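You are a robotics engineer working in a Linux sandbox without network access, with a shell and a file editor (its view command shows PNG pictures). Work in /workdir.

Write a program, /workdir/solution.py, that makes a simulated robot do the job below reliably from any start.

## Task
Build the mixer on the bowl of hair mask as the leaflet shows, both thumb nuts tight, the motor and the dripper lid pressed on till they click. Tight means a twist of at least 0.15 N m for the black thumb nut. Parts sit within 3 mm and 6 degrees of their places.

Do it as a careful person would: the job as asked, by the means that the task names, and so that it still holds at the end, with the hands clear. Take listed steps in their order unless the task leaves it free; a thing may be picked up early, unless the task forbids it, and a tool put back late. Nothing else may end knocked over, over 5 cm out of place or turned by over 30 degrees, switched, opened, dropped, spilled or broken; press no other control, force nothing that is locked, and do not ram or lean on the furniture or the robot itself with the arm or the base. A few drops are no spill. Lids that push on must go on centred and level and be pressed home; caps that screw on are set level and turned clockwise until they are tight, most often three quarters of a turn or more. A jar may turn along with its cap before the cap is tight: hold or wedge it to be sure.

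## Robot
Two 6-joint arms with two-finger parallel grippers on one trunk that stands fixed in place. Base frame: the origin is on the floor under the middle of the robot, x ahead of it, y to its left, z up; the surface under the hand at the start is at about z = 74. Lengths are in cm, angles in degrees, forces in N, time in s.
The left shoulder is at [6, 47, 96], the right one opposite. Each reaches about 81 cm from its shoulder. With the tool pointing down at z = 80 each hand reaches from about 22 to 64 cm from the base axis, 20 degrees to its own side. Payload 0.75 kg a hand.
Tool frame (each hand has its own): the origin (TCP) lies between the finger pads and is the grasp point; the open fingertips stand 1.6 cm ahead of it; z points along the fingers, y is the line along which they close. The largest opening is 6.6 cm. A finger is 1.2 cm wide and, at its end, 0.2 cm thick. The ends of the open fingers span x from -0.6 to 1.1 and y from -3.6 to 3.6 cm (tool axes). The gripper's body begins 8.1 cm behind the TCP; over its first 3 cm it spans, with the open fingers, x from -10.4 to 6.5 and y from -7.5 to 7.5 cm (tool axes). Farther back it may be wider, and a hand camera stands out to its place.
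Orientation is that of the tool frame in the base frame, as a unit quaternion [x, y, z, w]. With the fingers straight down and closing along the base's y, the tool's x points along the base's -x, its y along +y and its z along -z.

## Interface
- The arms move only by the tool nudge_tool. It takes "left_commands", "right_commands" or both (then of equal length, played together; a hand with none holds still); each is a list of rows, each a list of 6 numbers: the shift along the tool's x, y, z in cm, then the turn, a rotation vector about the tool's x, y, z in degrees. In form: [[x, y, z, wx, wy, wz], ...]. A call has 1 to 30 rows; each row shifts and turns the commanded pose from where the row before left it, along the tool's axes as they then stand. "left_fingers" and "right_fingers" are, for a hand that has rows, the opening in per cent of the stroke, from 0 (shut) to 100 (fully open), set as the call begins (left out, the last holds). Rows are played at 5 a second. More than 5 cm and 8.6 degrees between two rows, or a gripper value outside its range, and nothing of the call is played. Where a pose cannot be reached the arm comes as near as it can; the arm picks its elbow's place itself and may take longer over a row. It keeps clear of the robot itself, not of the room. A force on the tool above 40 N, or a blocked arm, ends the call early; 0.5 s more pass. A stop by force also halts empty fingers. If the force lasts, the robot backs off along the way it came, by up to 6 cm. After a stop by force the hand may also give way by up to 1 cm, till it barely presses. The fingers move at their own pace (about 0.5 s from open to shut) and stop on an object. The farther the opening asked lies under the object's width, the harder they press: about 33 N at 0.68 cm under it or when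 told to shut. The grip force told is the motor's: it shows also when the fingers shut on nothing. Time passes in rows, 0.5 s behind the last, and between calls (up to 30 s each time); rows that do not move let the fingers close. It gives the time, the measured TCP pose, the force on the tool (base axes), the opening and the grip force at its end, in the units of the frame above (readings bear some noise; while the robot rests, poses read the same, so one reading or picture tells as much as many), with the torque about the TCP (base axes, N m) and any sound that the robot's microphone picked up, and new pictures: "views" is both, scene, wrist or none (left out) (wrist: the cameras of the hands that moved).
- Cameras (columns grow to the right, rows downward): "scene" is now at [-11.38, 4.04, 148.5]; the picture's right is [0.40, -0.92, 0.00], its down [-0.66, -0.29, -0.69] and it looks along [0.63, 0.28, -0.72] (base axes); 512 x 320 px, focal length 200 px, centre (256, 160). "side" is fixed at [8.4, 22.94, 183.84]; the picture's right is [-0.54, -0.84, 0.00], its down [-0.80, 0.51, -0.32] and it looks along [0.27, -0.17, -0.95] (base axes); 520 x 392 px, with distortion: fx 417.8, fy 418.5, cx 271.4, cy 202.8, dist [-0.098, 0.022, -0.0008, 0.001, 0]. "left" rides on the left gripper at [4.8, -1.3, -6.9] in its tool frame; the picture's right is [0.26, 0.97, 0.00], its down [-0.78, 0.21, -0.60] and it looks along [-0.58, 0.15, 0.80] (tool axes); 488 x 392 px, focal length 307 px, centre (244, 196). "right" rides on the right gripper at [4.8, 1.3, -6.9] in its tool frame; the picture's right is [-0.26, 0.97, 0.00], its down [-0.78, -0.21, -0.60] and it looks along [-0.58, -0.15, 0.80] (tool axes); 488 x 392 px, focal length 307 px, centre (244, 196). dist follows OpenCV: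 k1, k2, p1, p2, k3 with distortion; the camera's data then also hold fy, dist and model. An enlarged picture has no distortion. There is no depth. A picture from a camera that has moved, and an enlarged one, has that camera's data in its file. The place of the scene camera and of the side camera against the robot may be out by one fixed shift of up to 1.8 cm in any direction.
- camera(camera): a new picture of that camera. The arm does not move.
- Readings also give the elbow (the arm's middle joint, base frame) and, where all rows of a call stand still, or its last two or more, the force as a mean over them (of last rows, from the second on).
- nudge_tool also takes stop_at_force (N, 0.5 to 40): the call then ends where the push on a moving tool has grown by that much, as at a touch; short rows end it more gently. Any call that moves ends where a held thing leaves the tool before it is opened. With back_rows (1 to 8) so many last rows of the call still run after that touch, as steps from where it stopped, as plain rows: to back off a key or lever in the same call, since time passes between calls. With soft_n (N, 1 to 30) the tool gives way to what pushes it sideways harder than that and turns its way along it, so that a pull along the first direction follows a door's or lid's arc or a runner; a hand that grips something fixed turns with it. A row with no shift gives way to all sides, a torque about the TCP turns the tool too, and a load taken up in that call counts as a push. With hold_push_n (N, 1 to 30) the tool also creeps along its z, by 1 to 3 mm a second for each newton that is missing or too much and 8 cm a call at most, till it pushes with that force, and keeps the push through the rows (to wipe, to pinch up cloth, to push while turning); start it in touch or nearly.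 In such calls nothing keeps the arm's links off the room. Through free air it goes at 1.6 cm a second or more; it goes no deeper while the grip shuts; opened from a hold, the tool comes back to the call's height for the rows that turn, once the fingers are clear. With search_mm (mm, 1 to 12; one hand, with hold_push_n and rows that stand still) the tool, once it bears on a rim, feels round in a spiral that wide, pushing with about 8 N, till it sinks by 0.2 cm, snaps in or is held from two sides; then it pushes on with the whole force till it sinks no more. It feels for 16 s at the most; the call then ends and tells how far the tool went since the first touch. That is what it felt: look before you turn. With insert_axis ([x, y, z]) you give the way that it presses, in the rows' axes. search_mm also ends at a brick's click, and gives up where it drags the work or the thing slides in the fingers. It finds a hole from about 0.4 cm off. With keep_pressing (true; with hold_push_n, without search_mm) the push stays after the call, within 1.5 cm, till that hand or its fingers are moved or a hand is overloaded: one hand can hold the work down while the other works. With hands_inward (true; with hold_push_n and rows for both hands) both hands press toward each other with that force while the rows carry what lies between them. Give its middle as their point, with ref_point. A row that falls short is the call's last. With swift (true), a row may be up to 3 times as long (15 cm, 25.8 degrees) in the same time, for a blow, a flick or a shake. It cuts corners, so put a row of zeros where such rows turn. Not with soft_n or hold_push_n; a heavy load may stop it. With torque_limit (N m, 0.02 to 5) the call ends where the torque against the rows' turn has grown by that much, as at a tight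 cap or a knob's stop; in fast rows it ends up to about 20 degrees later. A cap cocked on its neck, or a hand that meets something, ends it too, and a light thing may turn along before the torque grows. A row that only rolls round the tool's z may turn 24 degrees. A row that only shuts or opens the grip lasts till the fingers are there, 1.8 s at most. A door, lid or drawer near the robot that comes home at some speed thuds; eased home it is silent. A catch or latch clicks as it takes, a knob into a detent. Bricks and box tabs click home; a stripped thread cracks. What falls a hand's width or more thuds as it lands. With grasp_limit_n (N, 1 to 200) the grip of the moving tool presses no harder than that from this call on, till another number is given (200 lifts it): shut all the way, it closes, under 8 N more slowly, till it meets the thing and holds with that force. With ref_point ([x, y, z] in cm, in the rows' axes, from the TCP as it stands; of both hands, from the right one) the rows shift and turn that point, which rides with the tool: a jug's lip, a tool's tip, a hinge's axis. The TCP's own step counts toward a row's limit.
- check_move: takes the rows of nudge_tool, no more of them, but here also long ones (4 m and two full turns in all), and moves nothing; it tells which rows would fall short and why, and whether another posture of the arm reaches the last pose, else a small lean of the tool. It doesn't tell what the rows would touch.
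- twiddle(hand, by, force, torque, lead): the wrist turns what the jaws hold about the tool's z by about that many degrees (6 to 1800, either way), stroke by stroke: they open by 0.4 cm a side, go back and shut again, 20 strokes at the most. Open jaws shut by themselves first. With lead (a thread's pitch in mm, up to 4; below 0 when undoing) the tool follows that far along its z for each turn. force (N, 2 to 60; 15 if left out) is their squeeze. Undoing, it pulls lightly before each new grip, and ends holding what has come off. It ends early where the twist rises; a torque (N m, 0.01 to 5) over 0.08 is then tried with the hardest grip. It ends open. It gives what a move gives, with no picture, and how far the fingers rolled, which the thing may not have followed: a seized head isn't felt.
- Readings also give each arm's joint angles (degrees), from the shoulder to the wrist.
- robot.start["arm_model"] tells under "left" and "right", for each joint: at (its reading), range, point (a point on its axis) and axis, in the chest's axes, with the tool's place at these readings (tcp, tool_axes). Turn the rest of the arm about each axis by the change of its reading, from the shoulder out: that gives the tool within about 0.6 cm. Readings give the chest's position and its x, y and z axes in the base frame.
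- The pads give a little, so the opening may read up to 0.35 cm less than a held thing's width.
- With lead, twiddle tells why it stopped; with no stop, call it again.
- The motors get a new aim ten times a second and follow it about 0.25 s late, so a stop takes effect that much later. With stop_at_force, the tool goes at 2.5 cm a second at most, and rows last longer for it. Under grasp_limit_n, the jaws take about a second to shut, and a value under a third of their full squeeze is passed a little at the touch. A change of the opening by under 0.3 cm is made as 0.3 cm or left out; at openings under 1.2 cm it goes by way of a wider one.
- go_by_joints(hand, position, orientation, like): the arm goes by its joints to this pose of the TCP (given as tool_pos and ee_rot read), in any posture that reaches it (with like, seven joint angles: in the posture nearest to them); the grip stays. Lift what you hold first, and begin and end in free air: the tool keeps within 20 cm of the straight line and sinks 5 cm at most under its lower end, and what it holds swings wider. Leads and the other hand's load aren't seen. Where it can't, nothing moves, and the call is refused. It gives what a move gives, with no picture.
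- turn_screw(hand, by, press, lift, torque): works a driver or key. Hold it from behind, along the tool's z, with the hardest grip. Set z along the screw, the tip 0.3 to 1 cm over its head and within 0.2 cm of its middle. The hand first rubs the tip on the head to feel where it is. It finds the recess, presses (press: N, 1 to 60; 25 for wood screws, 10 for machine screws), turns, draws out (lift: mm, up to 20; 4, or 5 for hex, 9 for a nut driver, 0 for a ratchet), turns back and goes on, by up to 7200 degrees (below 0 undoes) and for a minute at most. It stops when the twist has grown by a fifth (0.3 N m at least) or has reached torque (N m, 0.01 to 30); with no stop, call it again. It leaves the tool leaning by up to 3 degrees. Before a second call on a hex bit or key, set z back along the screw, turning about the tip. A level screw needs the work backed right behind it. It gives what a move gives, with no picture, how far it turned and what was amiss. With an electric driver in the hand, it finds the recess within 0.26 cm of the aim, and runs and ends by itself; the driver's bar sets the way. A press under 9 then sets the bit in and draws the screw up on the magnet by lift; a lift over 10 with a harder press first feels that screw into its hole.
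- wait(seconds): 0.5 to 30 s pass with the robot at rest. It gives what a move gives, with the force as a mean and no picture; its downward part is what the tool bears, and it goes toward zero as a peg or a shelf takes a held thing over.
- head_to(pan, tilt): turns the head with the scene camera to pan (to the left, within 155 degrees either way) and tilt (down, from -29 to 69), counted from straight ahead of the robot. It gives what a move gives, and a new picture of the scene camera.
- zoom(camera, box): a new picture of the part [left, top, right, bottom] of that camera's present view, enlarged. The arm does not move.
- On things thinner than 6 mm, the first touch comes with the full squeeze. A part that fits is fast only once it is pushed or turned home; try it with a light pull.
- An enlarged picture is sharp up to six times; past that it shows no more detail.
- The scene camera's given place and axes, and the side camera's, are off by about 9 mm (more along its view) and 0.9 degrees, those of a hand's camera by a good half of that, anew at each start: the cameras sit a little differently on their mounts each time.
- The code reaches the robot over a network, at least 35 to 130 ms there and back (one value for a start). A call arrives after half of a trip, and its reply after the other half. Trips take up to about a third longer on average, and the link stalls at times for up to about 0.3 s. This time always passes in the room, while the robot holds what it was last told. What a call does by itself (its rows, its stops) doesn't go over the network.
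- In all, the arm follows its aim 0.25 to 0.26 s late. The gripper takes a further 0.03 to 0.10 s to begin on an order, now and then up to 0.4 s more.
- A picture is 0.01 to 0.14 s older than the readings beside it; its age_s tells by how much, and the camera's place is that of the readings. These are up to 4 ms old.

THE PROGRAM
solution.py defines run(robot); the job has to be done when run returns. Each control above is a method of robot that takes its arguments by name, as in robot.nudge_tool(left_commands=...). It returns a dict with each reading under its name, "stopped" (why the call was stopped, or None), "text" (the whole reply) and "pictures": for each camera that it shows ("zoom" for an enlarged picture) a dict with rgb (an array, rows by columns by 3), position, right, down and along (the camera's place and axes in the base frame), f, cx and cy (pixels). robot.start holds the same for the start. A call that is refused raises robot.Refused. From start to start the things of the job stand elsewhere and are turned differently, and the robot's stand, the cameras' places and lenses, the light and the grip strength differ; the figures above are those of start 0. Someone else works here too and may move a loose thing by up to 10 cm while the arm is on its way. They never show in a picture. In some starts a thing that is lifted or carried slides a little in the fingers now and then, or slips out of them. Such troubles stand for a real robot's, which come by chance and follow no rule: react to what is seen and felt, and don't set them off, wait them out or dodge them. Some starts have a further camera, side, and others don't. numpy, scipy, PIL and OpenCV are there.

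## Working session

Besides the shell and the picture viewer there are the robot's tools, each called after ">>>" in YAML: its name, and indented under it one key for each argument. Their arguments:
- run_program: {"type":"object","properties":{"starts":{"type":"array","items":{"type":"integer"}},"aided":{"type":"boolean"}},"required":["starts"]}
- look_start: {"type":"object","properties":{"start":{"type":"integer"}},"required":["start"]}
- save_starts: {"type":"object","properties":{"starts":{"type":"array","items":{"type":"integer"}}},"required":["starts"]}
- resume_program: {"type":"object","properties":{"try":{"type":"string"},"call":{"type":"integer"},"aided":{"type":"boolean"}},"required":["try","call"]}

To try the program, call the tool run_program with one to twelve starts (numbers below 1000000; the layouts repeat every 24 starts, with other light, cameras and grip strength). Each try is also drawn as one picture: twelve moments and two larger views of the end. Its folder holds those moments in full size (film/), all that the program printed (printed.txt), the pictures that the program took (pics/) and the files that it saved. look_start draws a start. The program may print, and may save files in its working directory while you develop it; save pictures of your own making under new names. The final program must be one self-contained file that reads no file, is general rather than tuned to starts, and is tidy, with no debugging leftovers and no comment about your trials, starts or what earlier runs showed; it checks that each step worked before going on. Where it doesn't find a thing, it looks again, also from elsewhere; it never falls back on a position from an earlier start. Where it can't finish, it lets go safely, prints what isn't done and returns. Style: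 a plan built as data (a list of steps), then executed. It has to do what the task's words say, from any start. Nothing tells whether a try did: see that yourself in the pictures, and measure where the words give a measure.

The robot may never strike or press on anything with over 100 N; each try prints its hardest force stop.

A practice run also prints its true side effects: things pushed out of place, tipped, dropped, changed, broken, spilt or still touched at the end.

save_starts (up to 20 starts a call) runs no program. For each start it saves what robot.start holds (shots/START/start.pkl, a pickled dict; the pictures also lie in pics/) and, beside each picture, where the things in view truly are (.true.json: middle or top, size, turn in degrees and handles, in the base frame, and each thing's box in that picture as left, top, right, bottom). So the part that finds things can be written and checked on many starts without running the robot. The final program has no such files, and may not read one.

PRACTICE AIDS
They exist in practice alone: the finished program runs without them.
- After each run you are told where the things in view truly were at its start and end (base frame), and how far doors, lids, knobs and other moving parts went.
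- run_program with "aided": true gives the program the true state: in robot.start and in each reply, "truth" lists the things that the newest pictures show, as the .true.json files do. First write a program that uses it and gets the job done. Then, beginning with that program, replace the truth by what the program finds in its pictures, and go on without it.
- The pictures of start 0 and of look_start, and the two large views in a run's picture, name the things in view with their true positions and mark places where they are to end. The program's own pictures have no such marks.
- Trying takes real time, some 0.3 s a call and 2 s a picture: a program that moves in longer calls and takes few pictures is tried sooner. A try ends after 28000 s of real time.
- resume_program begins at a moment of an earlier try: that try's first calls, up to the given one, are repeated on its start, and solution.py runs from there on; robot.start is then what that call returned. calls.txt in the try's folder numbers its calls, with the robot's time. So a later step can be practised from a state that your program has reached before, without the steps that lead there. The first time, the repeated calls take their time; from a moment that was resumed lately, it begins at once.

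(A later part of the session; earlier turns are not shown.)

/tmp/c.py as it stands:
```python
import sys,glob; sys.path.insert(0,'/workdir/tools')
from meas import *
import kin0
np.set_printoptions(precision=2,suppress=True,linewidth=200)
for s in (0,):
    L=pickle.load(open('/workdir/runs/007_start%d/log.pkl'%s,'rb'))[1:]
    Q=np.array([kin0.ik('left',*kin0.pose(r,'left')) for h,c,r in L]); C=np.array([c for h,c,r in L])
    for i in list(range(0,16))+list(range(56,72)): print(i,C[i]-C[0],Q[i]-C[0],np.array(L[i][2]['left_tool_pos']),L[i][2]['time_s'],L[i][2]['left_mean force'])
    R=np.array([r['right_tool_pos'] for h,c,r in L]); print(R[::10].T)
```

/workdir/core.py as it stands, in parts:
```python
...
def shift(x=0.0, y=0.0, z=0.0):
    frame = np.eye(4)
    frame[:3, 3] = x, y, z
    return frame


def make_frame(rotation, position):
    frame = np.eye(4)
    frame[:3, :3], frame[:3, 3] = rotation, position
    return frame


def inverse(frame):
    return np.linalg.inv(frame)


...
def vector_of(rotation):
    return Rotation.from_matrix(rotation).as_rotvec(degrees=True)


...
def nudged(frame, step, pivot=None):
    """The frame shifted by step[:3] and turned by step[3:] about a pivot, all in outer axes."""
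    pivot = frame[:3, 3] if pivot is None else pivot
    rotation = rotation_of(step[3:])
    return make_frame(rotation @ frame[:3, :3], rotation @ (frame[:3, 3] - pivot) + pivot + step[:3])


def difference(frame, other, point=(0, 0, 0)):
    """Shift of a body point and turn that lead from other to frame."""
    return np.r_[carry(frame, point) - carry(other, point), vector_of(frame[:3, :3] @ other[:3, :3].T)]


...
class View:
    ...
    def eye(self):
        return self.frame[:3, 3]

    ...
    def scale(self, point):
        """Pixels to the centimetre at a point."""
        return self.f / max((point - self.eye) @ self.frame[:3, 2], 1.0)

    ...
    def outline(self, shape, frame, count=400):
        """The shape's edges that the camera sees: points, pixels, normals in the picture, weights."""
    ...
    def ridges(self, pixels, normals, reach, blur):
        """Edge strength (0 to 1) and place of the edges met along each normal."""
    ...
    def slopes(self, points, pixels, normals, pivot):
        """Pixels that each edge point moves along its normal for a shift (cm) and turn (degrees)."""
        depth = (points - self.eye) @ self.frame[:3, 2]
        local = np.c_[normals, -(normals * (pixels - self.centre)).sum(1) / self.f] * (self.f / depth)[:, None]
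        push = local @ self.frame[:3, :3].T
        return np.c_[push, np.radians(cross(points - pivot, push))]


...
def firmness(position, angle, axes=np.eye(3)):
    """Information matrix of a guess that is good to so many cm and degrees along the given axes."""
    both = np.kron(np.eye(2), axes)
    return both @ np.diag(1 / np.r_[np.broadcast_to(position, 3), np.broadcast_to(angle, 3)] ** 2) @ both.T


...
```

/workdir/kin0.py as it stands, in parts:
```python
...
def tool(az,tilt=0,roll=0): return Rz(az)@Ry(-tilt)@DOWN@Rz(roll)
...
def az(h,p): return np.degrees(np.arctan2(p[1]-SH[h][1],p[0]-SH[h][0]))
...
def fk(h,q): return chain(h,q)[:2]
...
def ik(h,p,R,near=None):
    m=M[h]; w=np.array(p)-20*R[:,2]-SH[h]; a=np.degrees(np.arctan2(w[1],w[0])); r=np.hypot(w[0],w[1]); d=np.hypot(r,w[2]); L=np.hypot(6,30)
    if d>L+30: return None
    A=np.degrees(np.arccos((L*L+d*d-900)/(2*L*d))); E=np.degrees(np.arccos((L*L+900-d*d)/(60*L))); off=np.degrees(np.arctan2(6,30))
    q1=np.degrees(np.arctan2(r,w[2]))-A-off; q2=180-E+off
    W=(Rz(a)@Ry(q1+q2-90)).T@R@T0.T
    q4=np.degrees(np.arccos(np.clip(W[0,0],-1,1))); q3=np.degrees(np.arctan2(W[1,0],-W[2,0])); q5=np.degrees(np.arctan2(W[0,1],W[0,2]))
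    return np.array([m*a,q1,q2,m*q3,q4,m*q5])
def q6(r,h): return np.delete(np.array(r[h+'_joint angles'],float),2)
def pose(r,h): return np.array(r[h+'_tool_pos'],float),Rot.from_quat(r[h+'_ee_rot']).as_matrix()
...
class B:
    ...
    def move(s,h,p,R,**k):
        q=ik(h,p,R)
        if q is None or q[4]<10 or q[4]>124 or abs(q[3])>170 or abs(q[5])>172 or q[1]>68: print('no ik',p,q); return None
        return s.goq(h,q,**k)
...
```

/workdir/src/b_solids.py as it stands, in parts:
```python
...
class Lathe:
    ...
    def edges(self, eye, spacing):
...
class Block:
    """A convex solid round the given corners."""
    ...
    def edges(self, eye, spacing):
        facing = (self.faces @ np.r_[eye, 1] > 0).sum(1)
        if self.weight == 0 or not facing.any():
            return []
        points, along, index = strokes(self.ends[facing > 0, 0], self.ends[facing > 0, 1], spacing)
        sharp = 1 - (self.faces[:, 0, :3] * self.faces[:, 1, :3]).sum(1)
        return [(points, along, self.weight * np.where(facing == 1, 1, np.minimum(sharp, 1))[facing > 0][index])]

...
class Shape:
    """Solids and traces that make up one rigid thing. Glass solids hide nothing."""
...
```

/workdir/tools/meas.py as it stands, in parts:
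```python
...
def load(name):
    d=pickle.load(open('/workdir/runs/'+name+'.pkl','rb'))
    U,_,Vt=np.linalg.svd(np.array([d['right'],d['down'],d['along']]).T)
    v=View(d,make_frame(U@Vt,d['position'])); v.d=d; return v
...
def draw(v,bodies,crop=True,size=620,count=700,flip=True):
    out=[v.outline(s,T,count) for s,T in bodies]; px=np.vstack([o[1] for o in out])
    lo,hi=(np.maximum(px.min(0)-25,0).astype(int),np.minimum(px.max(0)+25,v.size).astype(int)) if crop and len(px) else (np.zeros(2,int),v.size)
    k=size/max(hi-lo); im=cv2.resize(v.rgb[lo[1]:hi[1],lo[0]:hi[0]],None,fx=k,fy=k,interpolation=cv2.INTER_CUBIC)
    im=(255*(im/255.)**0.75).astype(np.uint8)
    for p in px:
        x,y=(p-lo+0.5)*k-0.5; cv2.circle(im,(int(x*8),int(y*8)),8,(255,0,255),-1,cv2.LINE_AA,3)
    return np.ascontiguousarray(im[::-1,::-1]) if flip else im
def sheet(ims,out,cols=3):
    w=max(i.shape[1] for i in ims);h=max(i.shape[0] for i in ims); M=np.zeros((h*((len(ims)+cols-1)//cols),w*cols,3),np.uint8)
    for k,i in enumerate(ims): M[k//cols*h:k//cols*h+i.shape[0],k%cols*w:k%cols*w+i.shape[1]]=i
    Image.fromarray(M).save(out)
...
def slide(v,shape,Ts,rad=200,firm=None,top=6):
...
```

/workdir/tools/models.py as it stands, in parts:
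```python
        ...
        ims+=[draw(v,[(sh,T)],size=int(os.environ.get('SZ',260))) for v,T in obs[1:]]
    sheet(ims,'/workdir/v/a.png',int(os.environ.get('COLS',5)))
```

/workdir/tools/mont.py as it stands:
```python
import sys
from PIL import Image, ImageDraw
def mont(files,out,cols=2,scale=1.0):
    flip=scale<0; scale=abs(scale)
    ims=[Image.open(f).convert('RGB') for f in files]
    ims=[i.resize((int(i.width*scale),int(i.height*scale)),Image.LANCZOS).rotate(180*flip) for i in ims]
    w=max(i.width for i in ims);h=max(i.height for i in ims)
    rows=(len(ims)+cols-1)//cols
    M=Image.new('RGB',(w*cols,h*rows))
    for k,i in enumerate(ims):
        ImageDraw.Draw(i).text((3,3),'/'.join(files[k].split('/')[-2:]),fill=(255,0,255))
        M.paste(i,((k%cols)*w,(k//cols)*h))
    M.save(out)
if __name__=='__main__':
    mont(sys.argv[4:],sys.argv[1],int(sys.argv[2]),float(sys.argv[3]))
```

```bash
cd /workdir; sed -i "s/L\[i\]\[2\]\['left_mean force'\]/L[i][2].get('left_mean force')/" /tmp/c.py; python3 /tmp/c.py
```

```text
0 [0. 0. 0. 0. 0. 0.] [-0.03  0.91 -0.53  0.32  0.36  0.14] [ 42.13  29.84 102.64] 4.3 None
1 [0.6 0.  0.  0.  0.  0. ] [ 0.28  0.75 -0.23  0.43  0.2  -0.26] [ 41.95  29.64 102.6 ] 5.5 [11.9, -5.62, 2.87]
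2 [0.75 0.   0.   0.   0.   0.  ] [ 0.42  0.81 -0.39  0.43  0.29 -0.23] [ 41.94  29.54 102.64] 6.7 [11.27, -5.24, 3.45]
3 [0.9 0.  0.  0.  0.  0. ] [ 0.55  0.79 -0.33  0.44  0.25 -0.21] [ 41.89  29.46 102.62] 7.8 [9.83, -4.37, 2.65]
4 [0.75 0.   0.   0.   0.   0.  ] [ 0.56  0.77 -0.32  0.44  0.26 -0.21] [ 41.88  29.46 102.63] 9.0 [8.18, -4.1, 0.71]
5 [0.6 0.  0.  0.  0.  0. ] [ 0.46  0.73 -0.28  0.43  0.27 -0.3 ] [ 41.89  29.53 102.64] 10.1 [8.18, -3.83, 0.59]
6 [0.45 0.   0.   0.   0.   0.  ] [ 0.38  0.72 -0.29  0.43  0.28 -0.38] [ 41.91  29.58 102.65] 11.3 [10.15, -5.15, 2.58]
7 [0.3 0.  0.  0.  0.  0. ] [ 0.19  0.66 -0.14  0.51  0.05 -0.58] [ 41.97  29.67 102.61] 12.4 [11.64, -5.78, 3.37]
8 [0.15 0.   0.   0.   0.   0.  ] [ 0.04  0.68 -0.13  0.51  0.03 -0.5 ] [ 42.02  29.76 102.6 ] 13.6 [9.17, -4.78, 1.33]
9 [0. 0. 0. 0. 0. 0.] [ 0.02  0.66 -0.13  0.51  0.04 -0.19] [ 42.02  29.78 102.61] 14.7 [3.07, -1.6, -1.39]
10 [-0.6  0.   0.   0.   0.   0. ] [-0.41  0.65 -0.17  0.4   0.13 -0.25] [ 42.15  30.09 102.64] 15.9 [5.17, -2.6, -0.59]
11 [-0.3  0.   0.   0.   0.   0. ] [-0.44  0.64 -0.15  0.51  0.08 -0.17] [ 42.15  30.07 102.63] 17.1 [8.33, -3.92, 1.5]
12 [0. 0. 0. 0. 0. 0.] [-0.43  0.56 -0.03  0.59 -0.09 -0.4 ] [ 42.14  30.04 102.63] 18.2 [4.95, -2.16, -0.47]
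13 [0.3 0.  0.  0.  0.  0. ] [-0.05  0.54 -0.03  0.59 -0.08 -0.26] [ 42.02  29.8  102.64] 19.4 [6.12, -2.49, -0.02]
14 [0. 0. 0. 0. 0. 0.] [-0.04  0.52 -0.02  0.59 -0.06 -0.25] [ 42.01  29.8  102.65] 20.5 [4.31, -2.4, -1.05]
15 [0. 1. 0. 0. 0. 0.] [-0.07  0.58 -0.04  0.62  0.01 -0.28] [ 42.    29.81 102.62] 21.7 [2.54, -1.68, 4.33]
56 [ 0.  0.  0. -0.  0.  0.] [-0.15  0.02  0.01  0.58 -0.07 -0.22] [ 41.98  29.9  102.98] 69.2 [0.11, -0.31, 0.92]
57 [ 0.   0.   0.  -0.   1.2  0. ] [-0.13  0.06 -0.03  0.57  0.77 -0.2 ] [ 41.73  30.01 102.98] 70.4 [0.37, 0.06, -0.41]
58 [ 0.   0.   0.  -0.   1.5  0. ] [-0.15  0.1  -0.11  0.33  1.22 -0.21] [ 41.66  30.15 102.99] 71.5 [-0.76, 0.72, -0.7]
59 [ 0.   0.   0.  -0.   1.8  0. ] [-0.14  0.02  0.    0.42  1.52 -0.2 ] [ 41.5   30.18 102.99] 72.7 [-2.97, 0.96, -1.86]
60 [ 0.   0.   0.  -0.   1.5  0. ] [-0.14  0.02  0.    0.42  1.52 -0.2 ] [ 41.5   30.18 102.99] 73.8 [-1.93, 0.66, -1.34]
61 [ 0.   0.   0.  -0.   1.2  0. ] [-0.13  0.06  0.01  0.36  1.26 -0.07] [ 41.59  30.15 102.96] 75.0 [2.46, -0.75, 2.21]
62 [ 0.   0.   0.  -0.   0.9  0. ] [-0.14 -0.    0.03  0.41  1.05 -0.2 ] [ 41.64  30.12 102.99] 76.2 [0.05, 0.25, 1.32]
63 [ 0.   0.   0.  -0.   0.6  0. ] [-0.12  0.02 -0.02  0.32  0.75 -0.17] [ 41.76  30.08 103.  ] 77.3 [-1.58, 1.33, 1.02]
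64 [ 0.   0.   0.  -0.   0.3  0. ] [-0.1  -0.02  0.06  0.39  0.09 -0.04] [ 41.92  29.96 102.98] 78.5 [3.52, -1.58, 2.75]
65 [ 0.  0.  0. -0.  0.  0.] [-0.1   0.    0.06  0.39  0.07 -0.05] [ 41.93  29.96 102.97] 79.6 [-0.62, 0.28, 1.04]
66 [ 0.   0.   0.  -0.  -1.2  0. ] [-0.16  0.    0.14  0.54 -1.24 -0.12] [ 42.31  29.77 102.93] 80.9 [4.63, -2.17, 3.05]
67 [ 0.   0.   0.  -0.  -0.6  0. ] [-0.07  0.04  0.08  0.37 -0.94 -0.02] [ 42.24  29.8  102.93] 82.0 [0.95, -0.03, -0.57]
68 [ 0.  0.  0. -0.  0.  0.] [-0.13  0.11 -0.01  0.47 -0.11 -0.09] [ 42.02  29.91 102.93] 83.2 [-2.01, 0.86, -1.75]
69 [ 0.   0.   0.  -0.   0.6  0. ] [-0.16  0.01  0.23  0.5  -0.14 -0.12] [ 41.94  29.96 102.87] 84.3 [6.06, -2.83, 2.11]
70 [ 0.  0.  0. -0.  0.  0.] [-0.12  0.02  0.22  0.39 -0.11 -0.07] [ 41.94  29.97 102.87] 85.5 [2.21, -0.97, 0.5]
71 [ 0.   0.   0.  -0.   0.   1.2] [-0.21  0.01  0.26  0.5  -0.17  0.42] [ 41.95  29.99 102.86] 86.7 [1.21, -1.18, 0.11]
[[ 30.05  29.99  29.97  29.96  29.95  29.94  29.94  29.94  29.92  29.92  29.92  29.92]
 [-44.83 -44.84 -44.85 -44.86 -44.85 -44.86 -44.86 -44.86 -44.86 -44.86 -44.87 -44.87]
 [104.92 104.87 104.88 104.89 104.9  104.91 104.93 104.93 104.96 104.97 104.97 104.97]]
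```

```bash
cd /workdir; cat > /tmp/c.py <<'E'
import sys,glob; sys.path.insert(0,'/workdir/tools')
from meas import *
import kin0
np.set_printoptions(precision=2,suppress=True,linewidth=200)
for s in (0,):
    L=pickle.load(open('/workdir/runs/007_start%d/log.pkl'%s,'rb'))[1:]
    Q=np.array([kin0.ik('left',*kin0.pose(r,'left')) for h,c,r in L]); C=np.array([c for h,c,r in L]); J=np.array([kin0.q6(r,'left') for h,c,r in L])
    for i in list(range(0,15))+list(range(56,71)): print(i,(C[i]-C[0]).sum().round(2),Q[i]-C[0],J[i],L[i][2]['left_ee_rot'],L[i][2]['left_elbow'],kin0.fk('left',J[i])[0]-L[i][2]['left_tool_pos'])
    print((Q-J).std(0),(Q-J).mean(0))
E
python3 /tmp/c.py
```

```text
0 0.0 [-0.03  0.91 -0.53  0.32  0.36  0.14] [25.2  8.6 85.6  0.4 86.6  5.4] [0.172, 0.985, -0.001, -0.007] [15.39, 42.59, 124.82] [ 0.06 -0.02 -0.07]
1 0.6 [ 0.28  0.75 -0.23  0.43  0.2  -0.26] [25.5  8.4 85.8  0.5 86.6  5. ] [0.178, 0.984, -0.002, -0.007] [15.31, 42.62, 124.82] [0.04 0.   0.01]
2 0.75 [ 0.42  0.81 -0.39  0.43  0.29 -0.23] [25.7  8.4 85.8  0.5 86.5  5. ] [0.179, 0.984, -0.002, -0.007] [15.31, 42.51, 124.81] [ 0.02 -0.04 -0.03]
3 0.9 [ 0.55  0.79 -0.33  0.44  0.25 -0.21] [25.8  8.4 85.8  0.5 86.5  5. ] [0.18, 0.984, -0.002, -0.007] [15.23, 42.51, 124.8] [ 0.04 -0.02 -0.01]
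4 0.75 [ 0.56  0.77 -0.32  0.44  0.26 -0.21] [25.8  8.4 85.9  0.5 86.5  5. ] [0.18, 0.984, -0.002, -0.007] [15.23, 42.51, 124.8] [ 0.02 -0.01 -0.07]
5 0.6 [ 0.46  0.73 -0.28  0.43  0.27 -0.3 ] [25.7  8.3 85.9  0.5 86.5  4.8] [0.18, 0.984, -0.002, -0.007] [15.2, 42.62, 124.78] [ 0.03 -0.01 -0.02]
6 0.45 [ 0.38  0.72 -0.29  0.43  0.28 -0.38] [25.6  8.3 85.9  0.5 86.5  4.7] [0.18, 0.984, -0.002, -0.007] [15.2, 42.62, 124.78] [ 0.04  0.   -0.03]
7 0.3 [ 0.19  0.66 -0.14  0.51  0.05 -0.58] [25.4  8.3 86.   0.6 86.4  4.7] [0.18, 0.984, -0.003, -0.006] [15.2, 42.62, 124.78] [ 0.02  0.01 -0.04]
8 0.15 [ 0.04  0.68 -0.13  0.51  0.03 -0.5 ] [25.3  8.3 86.   0.6 86.4  4.7] [0.178, 0.984, -0.003, -0.006] [15.2, 42.62, 124.78] [-0.   -0.02 -0.03]
9 0.0 [ 0.02  0.66 -0.13  0.51  0.04 -0.19] [25.3  8.3 86.   0.5 86.4  5. ] [0.175, 0.984, -0.003, -0.006] [15.2, 42.62, 124.78] [ 0.01 -0.01 -0.04]
10 -0.6 [-0.41  0.65 -0.17  0.4   0.13 -0.25] [24.8  8.2 86.   0.5 86.4  5. ] [0.172, 0.985, -0.002, -0.006] [15.3, 42.71, 124.81] [0.02 0.   0.  ]
11 -0.3 [-0.44  0.64 -0.15  0.51  0.08 -0.17] [24.8  8.2 86.1  0.6 86.3  5.1] [0.171, 0.985, -0.003, -0.006] [15.2, 42.72, 124.79] [ 0.   -0.01 -0.04]
12 0.0 [-0.43  0.56 -0.03  0.59 -0.09 -0.4 ] [24.9  8.2 86.1  0.5 86.3  5. ] [0.173, 0.985, -0.004, -0.005] [15.2, 42.72, 124.79] [-0.   -0.01 -0.04]
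13 0.3 [-0.05  0.54 -0.03  0.59 -0.08 -0.26] [25.3  8.2 86.1  0.5 86.3  5. ] [0.175, 0.984, -0.004, -0.005] [15.2, 42.72, 124.79] [-0.   -0.02 -0.05]
14 0.0 [-0.04  0.52 -0.02  0.59 -0.06 -0.25] [25.3  8.2 86.1  0.5 86.3  5. ] [0.175, 0.984, -0.004, -0.005] [15.2, 42.72, 124.79] [ 0.01 -0.02 -0.06]
56 0.0 [-0.15  0.02  0.01  0.58 -0.07 -0.22] [25.1  7.7 86.1  0.6 86.3  5. ] [0.174, 0.985, -0.005, -0.001] [15.01, 42.83, 124.88] [ 0.03  0.   -0.04]
57 1.2 [-0.13  0.06 -0.03  0.57  0.77 -0.2 ] [25.1  7.7 86.1  0.6 87.   5. ] [0.174, 0.985, -0.003, -0.008] [15.01, 42.83, 124.88] [ 0.06 -0.01 -0.04]
58 1.5 [-0.15  0.1  -0.11  0.33  1.22 -0.21] [25.1  7.7 86.1  0.3 87.4  5.1] [0.174, 0.985, 0.0, -0.011] [15.01, 42.83, 124.88] [ 0.05  0.01 -0.05]
59 1.8 [-0.14  0.02  0.    0.42  1.52 -0.2 ] [25.1  7.7 86.1  0.4 87.8  5.1] [0.174, 0.985, 0.0, -0.014] [15.01, 42.83, 124.88] [ 0.07  0.01 -0.04]
60 1.5 [-0.14  0.02  0.    0.42  1.52 -0.2 ] [25.1  7.7 86.1  0.5 87.8  5.1] [0.174, 0.985, 0.0, -0.014] [15.01, 42.83, 124.88] [ 0.05 -0.03 -0.04]
61 1.2 [-0.13  0.06  0.01  0.36  1.26 -0.07] [25.1  7.7 86.1  0.4 87.6  5.1] [0.173, 0.985, 0.0, -0.012] [15.01, 42.83, 124.88] [ 0.04  0.01 -0.02]
62 0.9 [-0.14 -0.    0.03  0.41  1.05 -0.2 ] [25.1  7.7 86.1  0.4 87.3  5.1] [0.174, 0.985, -0.001, -0.01] [15.01, 42.83, 124.88] [ 0.08 -0.01 -0.05]
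63 0.6 [-0.12  0.02 -0.02  0.32  0.75 -0.17] [25.2  7.7 86.1  0.4 87.1  5.1] [0.174, 0.985, -0.001, -0.007] [15.01, 42.83, 124.88] [-0.   -0.06 -0.06]
64 0.3 [-0.1  -0.02  0.06  0.39  0.09 -0.04] [25.2  7.7 86.1  0.4 86.4  5.1] [0.173, 0.985, -0.003, -0.002] [15.01, 42.83, 124.88] [ 0.06 -0.04 -0.04]
65 0.0 [-0.1   0.    0.06  0.39  0.07 -0.05] [25.2  7.7 86.2  0.4 86.4  5.1] [0.173, 0.985, -0.003, -0.002] [15.01, 42.83, 124.88] [ 0.01 -0.03 -0.08]
66 -1.2 [-0.16  0.    0.14  0.54 -1.24 -0.12] [25.2  7.7 86.2  0.5 85.1  5.1] [0.173, 0.985, -0.007, 0.008] [15.01, 42.83, 124.88] [ 0.03 -0.06 -0.04]
67 -0.6 [-0.07  0.04  0.08  0.37 -0.94 -0.02] [25.2  7.7 86.2  0.5 85.3  5.1] [0.173, 0.985, -0.005, 0.006] [15.01, 42.83, 124.88] [ 0.04 -0.06 -0.04]
68 0.0 [-0.13  0.11 -0.01  0.47 -0.11 -0.09] [25.2  7.7 86.2  0.5 86.1  5.1] [0.173, 0.985, -0.004, -0.001] [15.01, 42.83, 124.88] [ 0.   -0.05 -0.04]
69 0.6 [-0.16  0.01  0.23  0.5  -0.14 -0.12] [25.2  7.7 86.4  0.5 86.1  5.1] [0.173, 0.985, -0.004, -0.002] [15.01, 42.83, 124.88] [ 0.02 -0.07 -0.09]
70 0.0 [-0.12  0.02  0.22  0.39 -0.11 -0.07] [25.2  7.7 86.4  0.4 86.1  5.1] [0.173, 0.985, -0.003, -0.002] [15.01, 42.83, 124.88] [ 0.03 -0.05 -0.09]
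[0.04 0.06 0.07 0.05 0.07 0.06] [-0.01 -0.1   0.07 -0.   -0.02  0.04]
```

```bash
cd /workdir; cat > solution.py <<'E'
import sys,os,time
sys.path.insert(0,'/workdir')
from kin0 import *
def run(robot):
    b=B(robot); h='left'; log=[]
    P=np.array([45,25,98.]); R=tool(az(h,P))
    b.move(h,P,R,f=0,still=3)
    def go(tag,rows,**k):
        r=robot.nudge_tool(left_commands=[list(map(float,x)) for x in rows],**k); log.append((tag,{k:v for k,v in r.items() if k not in('pictures','truth')})); return r
    Z=[0]*6
    for i in range(6): go('zero',[Z])
    for ax in (1,0,2):
        for i in range(24):
            d=np.zeros(6); d[ax]=0.04; go('fine%d'%ax,[d])
        d=np.zeros(6); d[ax]=-.96; go('back',[d])
    for i in range(10):
        go('down',[[0,0,1,0,0,0]]*3); go('up',[[0,0,-1,0,0,0]]*3)
    for i in range(10):
        go('sdown',[[0,0,.25,0,0,0]]*12+[Z]*3); go('up',[[0,0,-1,0,0,0]]*3)
    for i in range(4):
        r=robot.go_by_joints(hand=h,position=[45,25+5*(i%2),98-2*(i//2)],orientation=Rot.from_matrix(R).as_quat().tolist()); log.append(('gbj',{k:v for k,v in r.items() if k not in('pictures','truth')}))
    pickle.dump(log,open('log.pkl','wb'))
E
```

```text
(no output)
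```

>>> run_program:
  starts: [0]
  aided: true

```text
start 0: the program ran to its end; ended at 138 s after 126 calls; force stops 0; side effects: none; picture: runs/011_start0/film.png
truly, at the start (base frame, cm): mixer bowl middle [46.6, 19.0, 78.4], turned -99.0 degrees; wire beater middle [34.2, 56.9, 80.0], turned -25.0 degrees; orange gear middle [33.9, -25.6, 75.4], turned 122.0 degrees; wire beater middle [35.0, 37.4, 80.0], turned -135.0 degrees; grey bush middle [41.6, 59.8, 75.5], turned -95.0 degrees; orange gear middle [57.9, -23.8, 75.6], turned 105.0 degrees; bowl lid middle [50.5, 39.7, 77.5], turned 78.0 degrees; blue gear middle [37.4, -6.7, 76.1], turned 91.0 degrees; gear cover middle [45.4, -6.2, 77.2], turned -92.0 degrees; oil dripper middle [57.8, 2.2, 77.1], turned 139.0 degrees; red drip pin middle [57.3, -18.1, 78.7], turned -92.0 degrees; black thumb nut middle [55.7, -14.8, 75.8], turned -109.0 degrees; black thumb nut middle [37.0, -1.3, 75.8], turned -4.0 degrees; cordless motor middle [47.2, -23.2, 77.0], turned 74.0 degrees; dripper lid middle [60.6, -12.1, 75.5], turned -97.0 degrees; parts board middle [46.5, -11.7, 77.3], turned -92.0 degrees
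truly, at the end (base frame, cm): mixer bowl middle [46.6, 19.0, 78.4], turned -99.0 degrees; wire beater middle [34.2, 56.9, 80.0], turned -25.0 degrees; orange gear middle [33.9, -25.6, 75.4], turned 122.0 degrees; wire beater middle [35.0, 37.4, 80.0], turned -135.0 degrees; grey bush middle [41.6, 59.8, 75.5], turned -95.0 degrees; orange gear middle [57.9, -23.8, 75.6], turned 105.0 degrees; bowl lid middle [50.5, 39.7, 77.5], turned 78.0 degrees; blue gear middle [37.4, -6.7, 76.1], turned 91.0 degrees; gear cover middle [45.4, -6.2, 77.2], turned -92.0 degrees; oil dripper middle [57.8, 2.2, 77.1], turned 139.0 degrees; red drip pin middle [57.3, -18.1, 78.7], turned -92.0 degrees; black thumb nut middle [55.7, -14.8, 75.8], turned -109.0 degrees; black thumb nut middle [37.0, -1.3, 75.8], turned -4.0 degrees; cordless motor middle [47.2, -23.2, 77.0], turned 74.0 degrees; dripper lid middle [60.6, -12.1, 75.5], turned -97.0 degrees; parts board middle [44.6, 50.5, 75.4], turned -91.0 degrees
```

```bash
cd /workdir; cat > /tmp/c.py <<'E'
import sys,glob; sys.path.insert(0,'/workdir/tools')
from meas import *
import kin0
np.set_printoptions(precision=2,suppress=True,linewidth=220)
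L=pickle.load(open('/workdir/runs/011_start0/log.pkl','rb'))
P=np.array([45,25,98.]); R=kin0.tool(kin0.az('left',P))
for tag in ('zero','fine1','fine0','fine2','down','sdown','up','gbj'):
    rs=[r for t,r in L if t==tag]
    D=np.array([np.r_[R.T@(kin0.pose(r,'left')[0]-P),vector_of(R.T@kin0.pose(r,'left')[1])] for r in rs])
    print(tag); print((D.T*100).round().astype(int))
print([r['text'] for t,r in L if t=='gbj'][0][:300], [r['time_s'] for t,r in L][-6:])
E
python3 /tmp/c.py
```

```text
zero
[[ -6  -6  -6  -4  -5  -4]
 [-11 -12 -12 -11 -12 -13]
 [-48 -47 -45 -44 -43 -42]
 [ 36  36  36  36  39  39]
 [-45 -45 -45 -45 -34 -34]
 [ 12  12  12  12  12  12]]
fine1
[[ -4  -4  -5  -5  -6  -3  -3  -1  -1  -4  -4  -1  -1  -1   0  -1  -1  -1  -1  -2  -2  -1   0   1]
 [-13 -13 -12 -12 -12   4   4  16  15  23  26  29  39  39  40  41  48  48  48  65  66  71  70  85]
 [-41 -40 -32 -31 -31 -31 -30 -30 -29 -27 -26 -25 -22 -21 -20 -19 -19 -18 -18 -17 -16 -15 -14 -11]
 [ 41  41  41  41  41  41  41  44  44  44  44  44  44  44  36  36  36  36  47  47  47  47  47  47]
 [-23 -23 -23 -23 -23 -23 -23 -12 -12 -12 -12 -12 -12 -12   2   2   2   2  -1  -1  -1  -1  -1  -1]
 [ 12  12  23  23  23  23  23  23  23  12  23  12  12  12  12  12  12  12  12  12  12  23  23  23]]
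fine0
[[ -1  -1   3  10  10  17  20  21  22  32  33  33  43  43  46  54  55  59  59  62  65  74  74  84]
 [  6   6   5   6   6   5   5   4   5   4   3   3   5   5   5   3   2   2   2   3   2   2   2   2]
 [-12 -11  -6   0   1   9  17  18  19  31  31  31  47  47  49  65  64  69  66  59  61  55  55  60]
 [ 50  50  50  56  56  45  48  48  48  54  54  54  48  48  48  51  51  51  51  51  51  51  51  51]
 [ 11  11  11  33  33  36  47  47  47  69  69  69  94  94  94 105 105 105 105 105 105 105 105 105]
 [ 23  23  23  23  23  23  23  23  23  23  23  23  23  23  23  23  23  23  23  23  23  23  23  23]]
fine2
[[  7   7   5   5   4   4   4   2  -1  -2  -1  -2 -10  -7  -6  -1   0  -1   1   0   0  -2  -3  -3]
 [  2   2   2   2   1   1   1   1  -2  -1  -2  -2  -1  -1   0   0  -1   0  -2  -1  -1  -1  -2  -2]
 [-11 -12  -9  -8  -8  -7  -6  -2   5   6   8   9  16  23  24  37  39  40  48  50  51  52  56  58]
 [ 47  47  47  47  47  47  47  47  55  55  55  55  41  41  41  44  44  41  44  44  44  44  41  41]
 [ -1  -1  -1  -1  -1  -1  -1  -1 -15 -15 -15 -15 -23 -23 -23 -12 -12 -23 -12 -12 -12 -12 -23 -23]
 [ 23  23  23  23  23  23  23  23  23  23  23  23  23  23  23  23  23  23  23  23  23  23  23  23]]
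down
[[-15 -11 -18  -4   2  -8  -2 -12 -12 -12]
 [ -3  -2  -1  -7  -8  -6  -7  -8  -9 -11]
 [253 256 248 276 280 256 269 254 259 254]
 [ 52  53  50  44  36  39  41  39  36  39]
 [-26 -26 -37 -12   2 -34 -23 -34 -45 -34]
 [ 23  12  12  12  12  12  12  12   1  12]]
sdown
[[ -5 -13  -9  -9  -4 -14  -8 -11 -11  -5]
 [-10 -10 -10  -9 -11 -10 -12 -10 -12 -10]
 [262 244 262 260 261 253 263 252 251 259]
 [ 39  36  36  36  41  39  36  36  39  39]
 [-34 -45 -45 -45 -23 -34 -45 -45 -34 -34]
 [ 12  12  12  12  12  12  12  23  23  12]]
up
[[ 11   5  -1   5  16   8   6  12   8   8  15   5   4  17   4  10  10  12  11  13]
 [ -3  -3  -8  -9  -9  -7 -10 -10  -9  -8  -8 -11  -9  -9 -10 -13  -9 -10 -12  -8]
 [ 99  86  93  97 103  87 100 103  94  99 100  84  90 105  77 101  88  98  85  95]
 [ 49  46  51  43  46  43  40  43  43  40  43  37  37  46  40  43  40  43  43  43]
 [141 130 105 119 130 119 108 119 119 108 119  97  97 130 108 119 108 119 119 119]
 [ 12  12  12  12  12  12  12  12  12  12  12  23  12  12  12  12  12  12  12  23]]
gbj
[[ 13 249  50 253]
 [ -4 435  -9 436]
 [ 92 119 262 328]
 [ 21  30  13  16]
 [125 205 139 197]
 [ 23 -24  23 -24]]
time_s: 135.2
left_tool_pos: [44.87, 25.03, 97.08]
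left_ee_rot: [0.256, 0.967, 0.001, -0.011]
left_force: [3.2, -1.2, 1.2]
left_ft_torque: [-0.02, 0.16, 0.02]
left_finger_gap: 0.0
left_grip_force: 25.2
left_joint angles: [29.4, 19.3, 0.0, 80.9, 0.2, 81.1, -0.4]
left_elbow: [19.5, 39.39, 122.31]
righ [133.3, 134.4, 135.2, 136.1, 136.9, 137.8]
```

```bash
cd /workdir; cat > tools/fing.py <<'E'
import sys; sys.path.insert(0,'/workdir/tools')
from meas import *
from scipy.optimize import least_squares
def fingers(gap,x0,x1,zt,t0,a,b,t1,y0,y1,b2):
    return Shape(*[Block([(x,s*(gap/2+y),z) for x,y,z in [(x0,y0,zt),(x1,y0,zt),(x0,y0+t0,zt),(x1,y0+t0,zt),(a,y1,-3),(b,y1,-3),(a,t1,-3),(b2,t1,-3)]],'black') for s in (1,-1)])
par=dict(x0=-.05,x1=.9,zt=1.64,t0=.1,a=-1.05,b=2.0,t1=2.0,y0=0,y1=0,b2=2.0); keys=list(par)
known={0:[.2,.24,-.22,-.58,-.14,.17],4:[.17,.39,.57,.17,.37,-.29],7:[-.04,-.01,-.3,-.25,-.23,-.07]}
sets=[]
for s in (0,4,7):
    for h in ('left','right'):
        vs=[load('007_start%d/f%s%d'%(s,h[0],f)) for f in (100,70,40,15)]
        for v in vs:
            st=v.d['state']; v.gap=st[h+'_finger_gap']
        st=vs[0].d['state']; X=inverse(make_frame(Rotation.from_quat(st[h+'_ee_rot']).as_matrix(),st[h+'_tool_pos']))@vs[0].frame
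        if h=='left': Y=nudged(X,np.array(known[s]))
        else:
            vs[0].frame=X; f=slide(vs[0],fingers(vs[0].gap,**par),[shift(0,0,d) for d in (-.6,-.3,0,.3,.6)],rad=40,firm=firmness(.5,.5)); Y=inverse(f.frame)@X
        sets.append(dict(vs=vs,X=X,Y=Y,Y0=Y if h=='left' else X,w=firmness(.06,.15) if h=='left' else firmness(.4,.4)))
from scipy.spatial import cKDTree
for reach in (10,10,8,6,4,3,2,2,2):
    n=len(keys); H=np.zeros((n+36,)*2); g=np.zeros(n+36)
    for i,S in enumerate(sets):
        for v in S['vs']:
            v.frame=S['Y']; sh=fingers(v.gap,**par); P,px,nr,w=v.outline(sh,np.eye(4),900); k=P[:,2]>-2.9; P,px,nr,w=P[k],px[k],nr[k],w[k]
            w=w*(w>.9)
            Jp=v.slopes(P,px,nr,v.eye); sp=max(sh.radius*16/900,2.0/v.scale(sh.centre)); Js=[]
            for kk in keys:
                Q,D,_=fingers(v.gap,**{**par,kk:par[kk]+.004}).edges(v.eye,sp); _,j=cKDTree(Q).query(P); d=Q[j]-P; d-=D[j]*(d*D[j]).sum(1)[:,None]; d[np.linalg.norm(d,axis=1)>.012]=0; Js.append((Jp[:,:3]*d).sum(1)/.004)
            st,pl=v.ridges(px,nr,reach,1.0); pull=st*np.exp(-0.5*(pl/(0.5*reach))**2); tot=pull.sum(1); aim=(pull*pl).sum(1)/(tot+1e-9); tr=w*tot/(tot+0.15)
            J=np.zeros((len(P),len(H))); J[:,:n]=np.array(Js).T; J[:,n+6*i:n+6*i+6]=-Jp; H+=J.T@(J*tr[:,None]); g+=J.T@(tr*aim)
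        sl=slice(n+6*i,n+6*i+6); H[sl,sl]+=S['w']*4; g[sl]-=4*S['w']@difference(S['Y'],S['Y0'])
    H[:n,:n]+=np.eye(n)/.05**2; d=np.linalg.solve(H,g)
    for k,x in zip(keys,d): par[k]+=x
    for i,S in enumerate(sets): S['Y']=nudged(S['Y'],d[n+6*i:n+6*i+6])
print({k:round(x,3) for k,x in par.items()})
for S in sets: print(difference(S['Y'],S['X']),difference(S['Y'],S['Y0']))
ims=[]
for S in sets[:2]:
    for v in S['vs'][:3]: v.frame=S['Y']; ims.append(draw(v,[(fingers(v.gap,**par),np.eye(4))],crop=False,size=488,count=300))
sheet(ims,'/workdir/v/a.png',3)
E
python3 tools/fing.py; python3 - <<'E'
import json,glob
S=set()
for f in glob.glob('/workdir/shots/*/pics/*.true.json'):
    d=json.load(open(f)); d=d if isinstance(d,list) else d.get('things',d)
    for t in d:
        if t['name'] in('parts board','leaflet'): S.add((t['name'],tuple(t['size'])))
print(S)
E
```

```text
{'x0': np.float64(-0.155), 'x1': np.float64(0.837), 'zt': np.float64(1.639), 't0': np.float64(0.156), 'a': np.float64(-1.834), 'b': np.float64(1.744), 't1': np.float64(2.211), 'y0': np.float64(-0.0), 'y1': np.float64(0.469), 'b2': np.float64(1.766)}
[ 0.229  0.216 -0.319 -0.503 -0.149 -0.005] [ 0.029 -0.024 -0.099  0.078 -0.009 -0.175]
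[ 0.109 -0.123 -0.226 -0.111  0.3   -0.334] [ 0.109 -0.123 -0.226 -0.111  0.3   -0.334]
[ 0.191  0.444  0.585  0.294  0.376 -0.142] [0.021 0.054 0.015 0.124 0.005 0.148]
[-0.595 -0.315  0.109  0.093 -0.155  0.303] [-0.595 -0.315  0.109  0.093 -0.155  0.303]
[-0.08   0.022 -0.198 -0.051 -0.258  0.009] [-0.04   0.032  0.102  0.199 -0.028  0.079]
[-0.016  0.283 -0.658 -0.037  0.541 -0.157] [-0.016  0.283 -0.658 -0.037  0.541 -0.157]
{('parts board', (27.0, 31.0, 6.6))}
```

View /workdir/v/a.png

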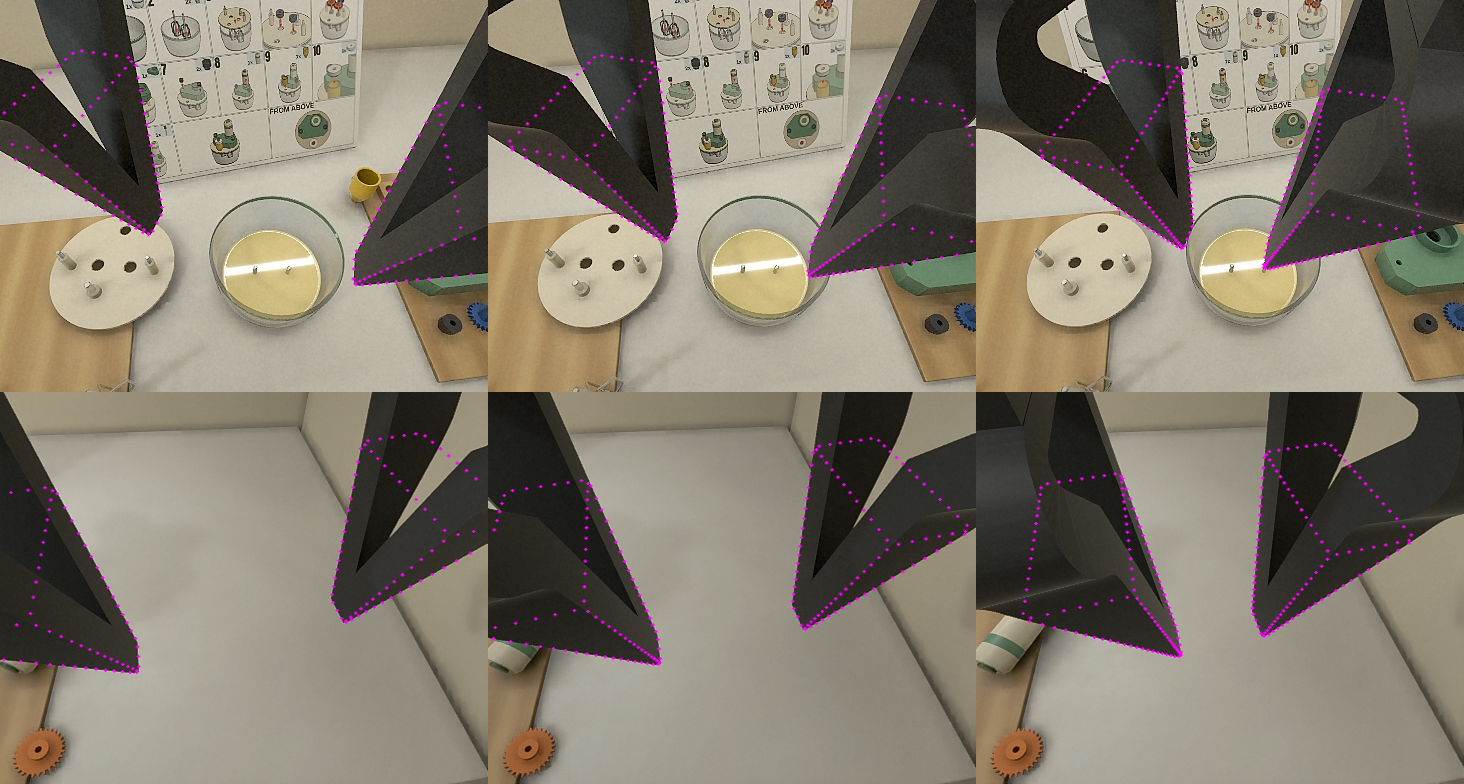

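```bash
cd /workdir; ls pics v runs/00[2-6]*/pics | head -70 | tr '\n' ' '; python3 tools/mont.py v/b.png 2 -0.6 runs/008_start0/mixer_bowl{0,1}.png
```

```text
pics:  runs/002_start1/pics: 000_left.json 000_left.png 000_right.json 000_right.png 000_scene.json 000_scene.png 000_side.json 000_side.png  runs/003_start0/pics: 000_left.json 000_left.png 000_right.json 000_right.png 000_scene.json 000_scene.png 000_side.json 000_side.png 001_zoom.json 001_zoom.png 002_zoom.json 002_zoom.png 003_zoom.json 003_zoom.png 004_zoom.json 004_zoom.png 005_zoom.json 005_zoom.png 006_zoom.json 006_zoom.png 007_zoom.json 007_zoom.png 008_zoom.json 008_zoom.png 009_zoom.json 009_zoom.png 010_zoom.json 010_zoom.png 011_zoom.json 011_zoom.png 012_zoom.json 012_zoom.png 013_zoom.json 013_zoom.png  runs/004_start0/pics: 000_left.json 000_left.png 000_right.json 000_right.png 000_scene.json 000_scene.png 000_side.json 000_side.png 047_left.json 047_left.png 048_zoom.json 048_zoom.png 049_zoom.json 049_zoom.png  runs/005_start0/pics: 000_left.json 000_left.png 000_right.json 000_right.png 000_scene.json 
```

View /workdir/v/b.png

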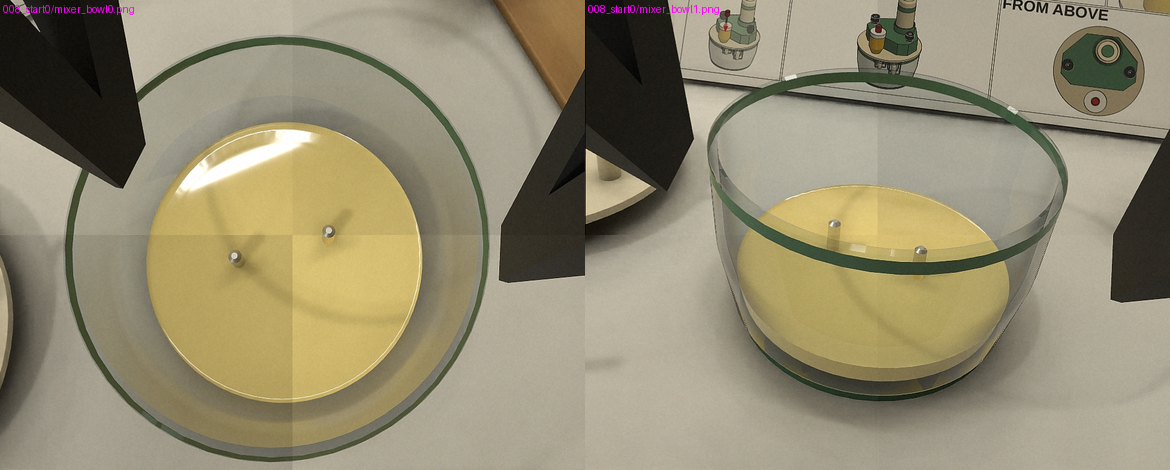

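```bash
cd /workdir; ls -la v | head -40; ls runs/004_start0 runs/005_start0 runs/006_start0 | tr '\n' ' '
```

```text
total 2388
drwxr-xr-x  2 agent agent    4096 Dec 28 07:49 .
drwxr-xr-x 10 agent agent    4096 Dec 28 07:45 ..
-rw-r--r--  1 agent agent 1567984 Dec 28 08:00 a.png
-rw-r--r--  1 agent agent  766796 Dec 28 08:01 b.png
-rw-r--r--  1 agent agent   95746 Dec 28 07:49 hid.pkl
runs/004_start0: calls.txt film film.png g1.pkl g1.png g2.pkl g2.png leaf.pkl leaf.png pics printed.txt solution.py  runs/005_start0: calls.txt film film.png mixer_bowl0_w.png pics printed.txt solution.py  runs/006_start0: black_thumb_nut0.pkl black_thumb_nut0.png black_thumb_nut0_w.pkl black_thumb_nut0_w.png black_thumb_nut1.pkl black_thumb_nut1.png black_thumb_nut1_w.pkl black_thumb_nut1_w.png blue_gear0.pkl blue_gear0.png blue_gear0_w.pkl blue_gear0_w.png blue_gear1.pkl blue_gear1.png blue_gear1_w.pkl blue_gear1_w.png bowl_lid0.pkl bowl_lid0.png bowl_lid0_w.pkl bowl_lid0_w.png bowl_lid1.pkl bowl_lid1.png bowl_lid1_w.pkl bowl_lid1_w.png calls.txt cordless_motor0.pkl cordless_motor0.png cordless_motor0_w.pkl cordless_motor0_w.png cordless_motor1.pkl cordless_motor1.png cordless_motor1_w.pkl cordless_motor1_w.png dripper_lid0.pkl dripper_lid0.png dripper_lid0_w.pkl dripper_lid0_w.png dripper_lid1.pkl dripper_lid1.png dripper_lid1_w.pkl dripper_lid1_w.png film film.png gear_cover0.pkl gear_cover0.png gear_cover0_w.pkl gear_cover0_w.png gear_cover1.pkl gear_cover1.png gear_cover1_w.pkl gear_cover1_w.png grey_bush0.pkl grey_bush0.png grey_bush0_w.pkl grey_bush0_w.png grey_bush1.pkl grey_bush1.png grey_bush1_w.pkl grey_bush1_w.png mixer_bowl0.pkl mixer_bowl0.png mixer_bowl0_w.pkl mixer_bowl0_w.png mixer_bowl1.pkl mixer_bowl1.png mixer_bowl1_w.pkl mixer_bowl1_w.png oil_dripper0.pkl oil_dripper0.png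 oil_dripper0_w.pkl oil_dripper0_w.png oil_dripper1.pkl oil_dripper1.png oil_dripper1_w.pkl oil_dripper1_w.png orange_gear0.pkl orange_gear0.png orange_gear0_w.pkl orange_gear0_w.png orange_gear1.pkl orange_gear1.png orange_gear1_w.pkl orange_gear1_w.png pics printed.txt solution.py wire_beater0.pkl wire_beater0.png wire_beater0_w.pkl wire_beater0_w.png wire_beater1.pkl wire_beater1.png wire_beater1_w.pkl wire_beater1_w.png 
```

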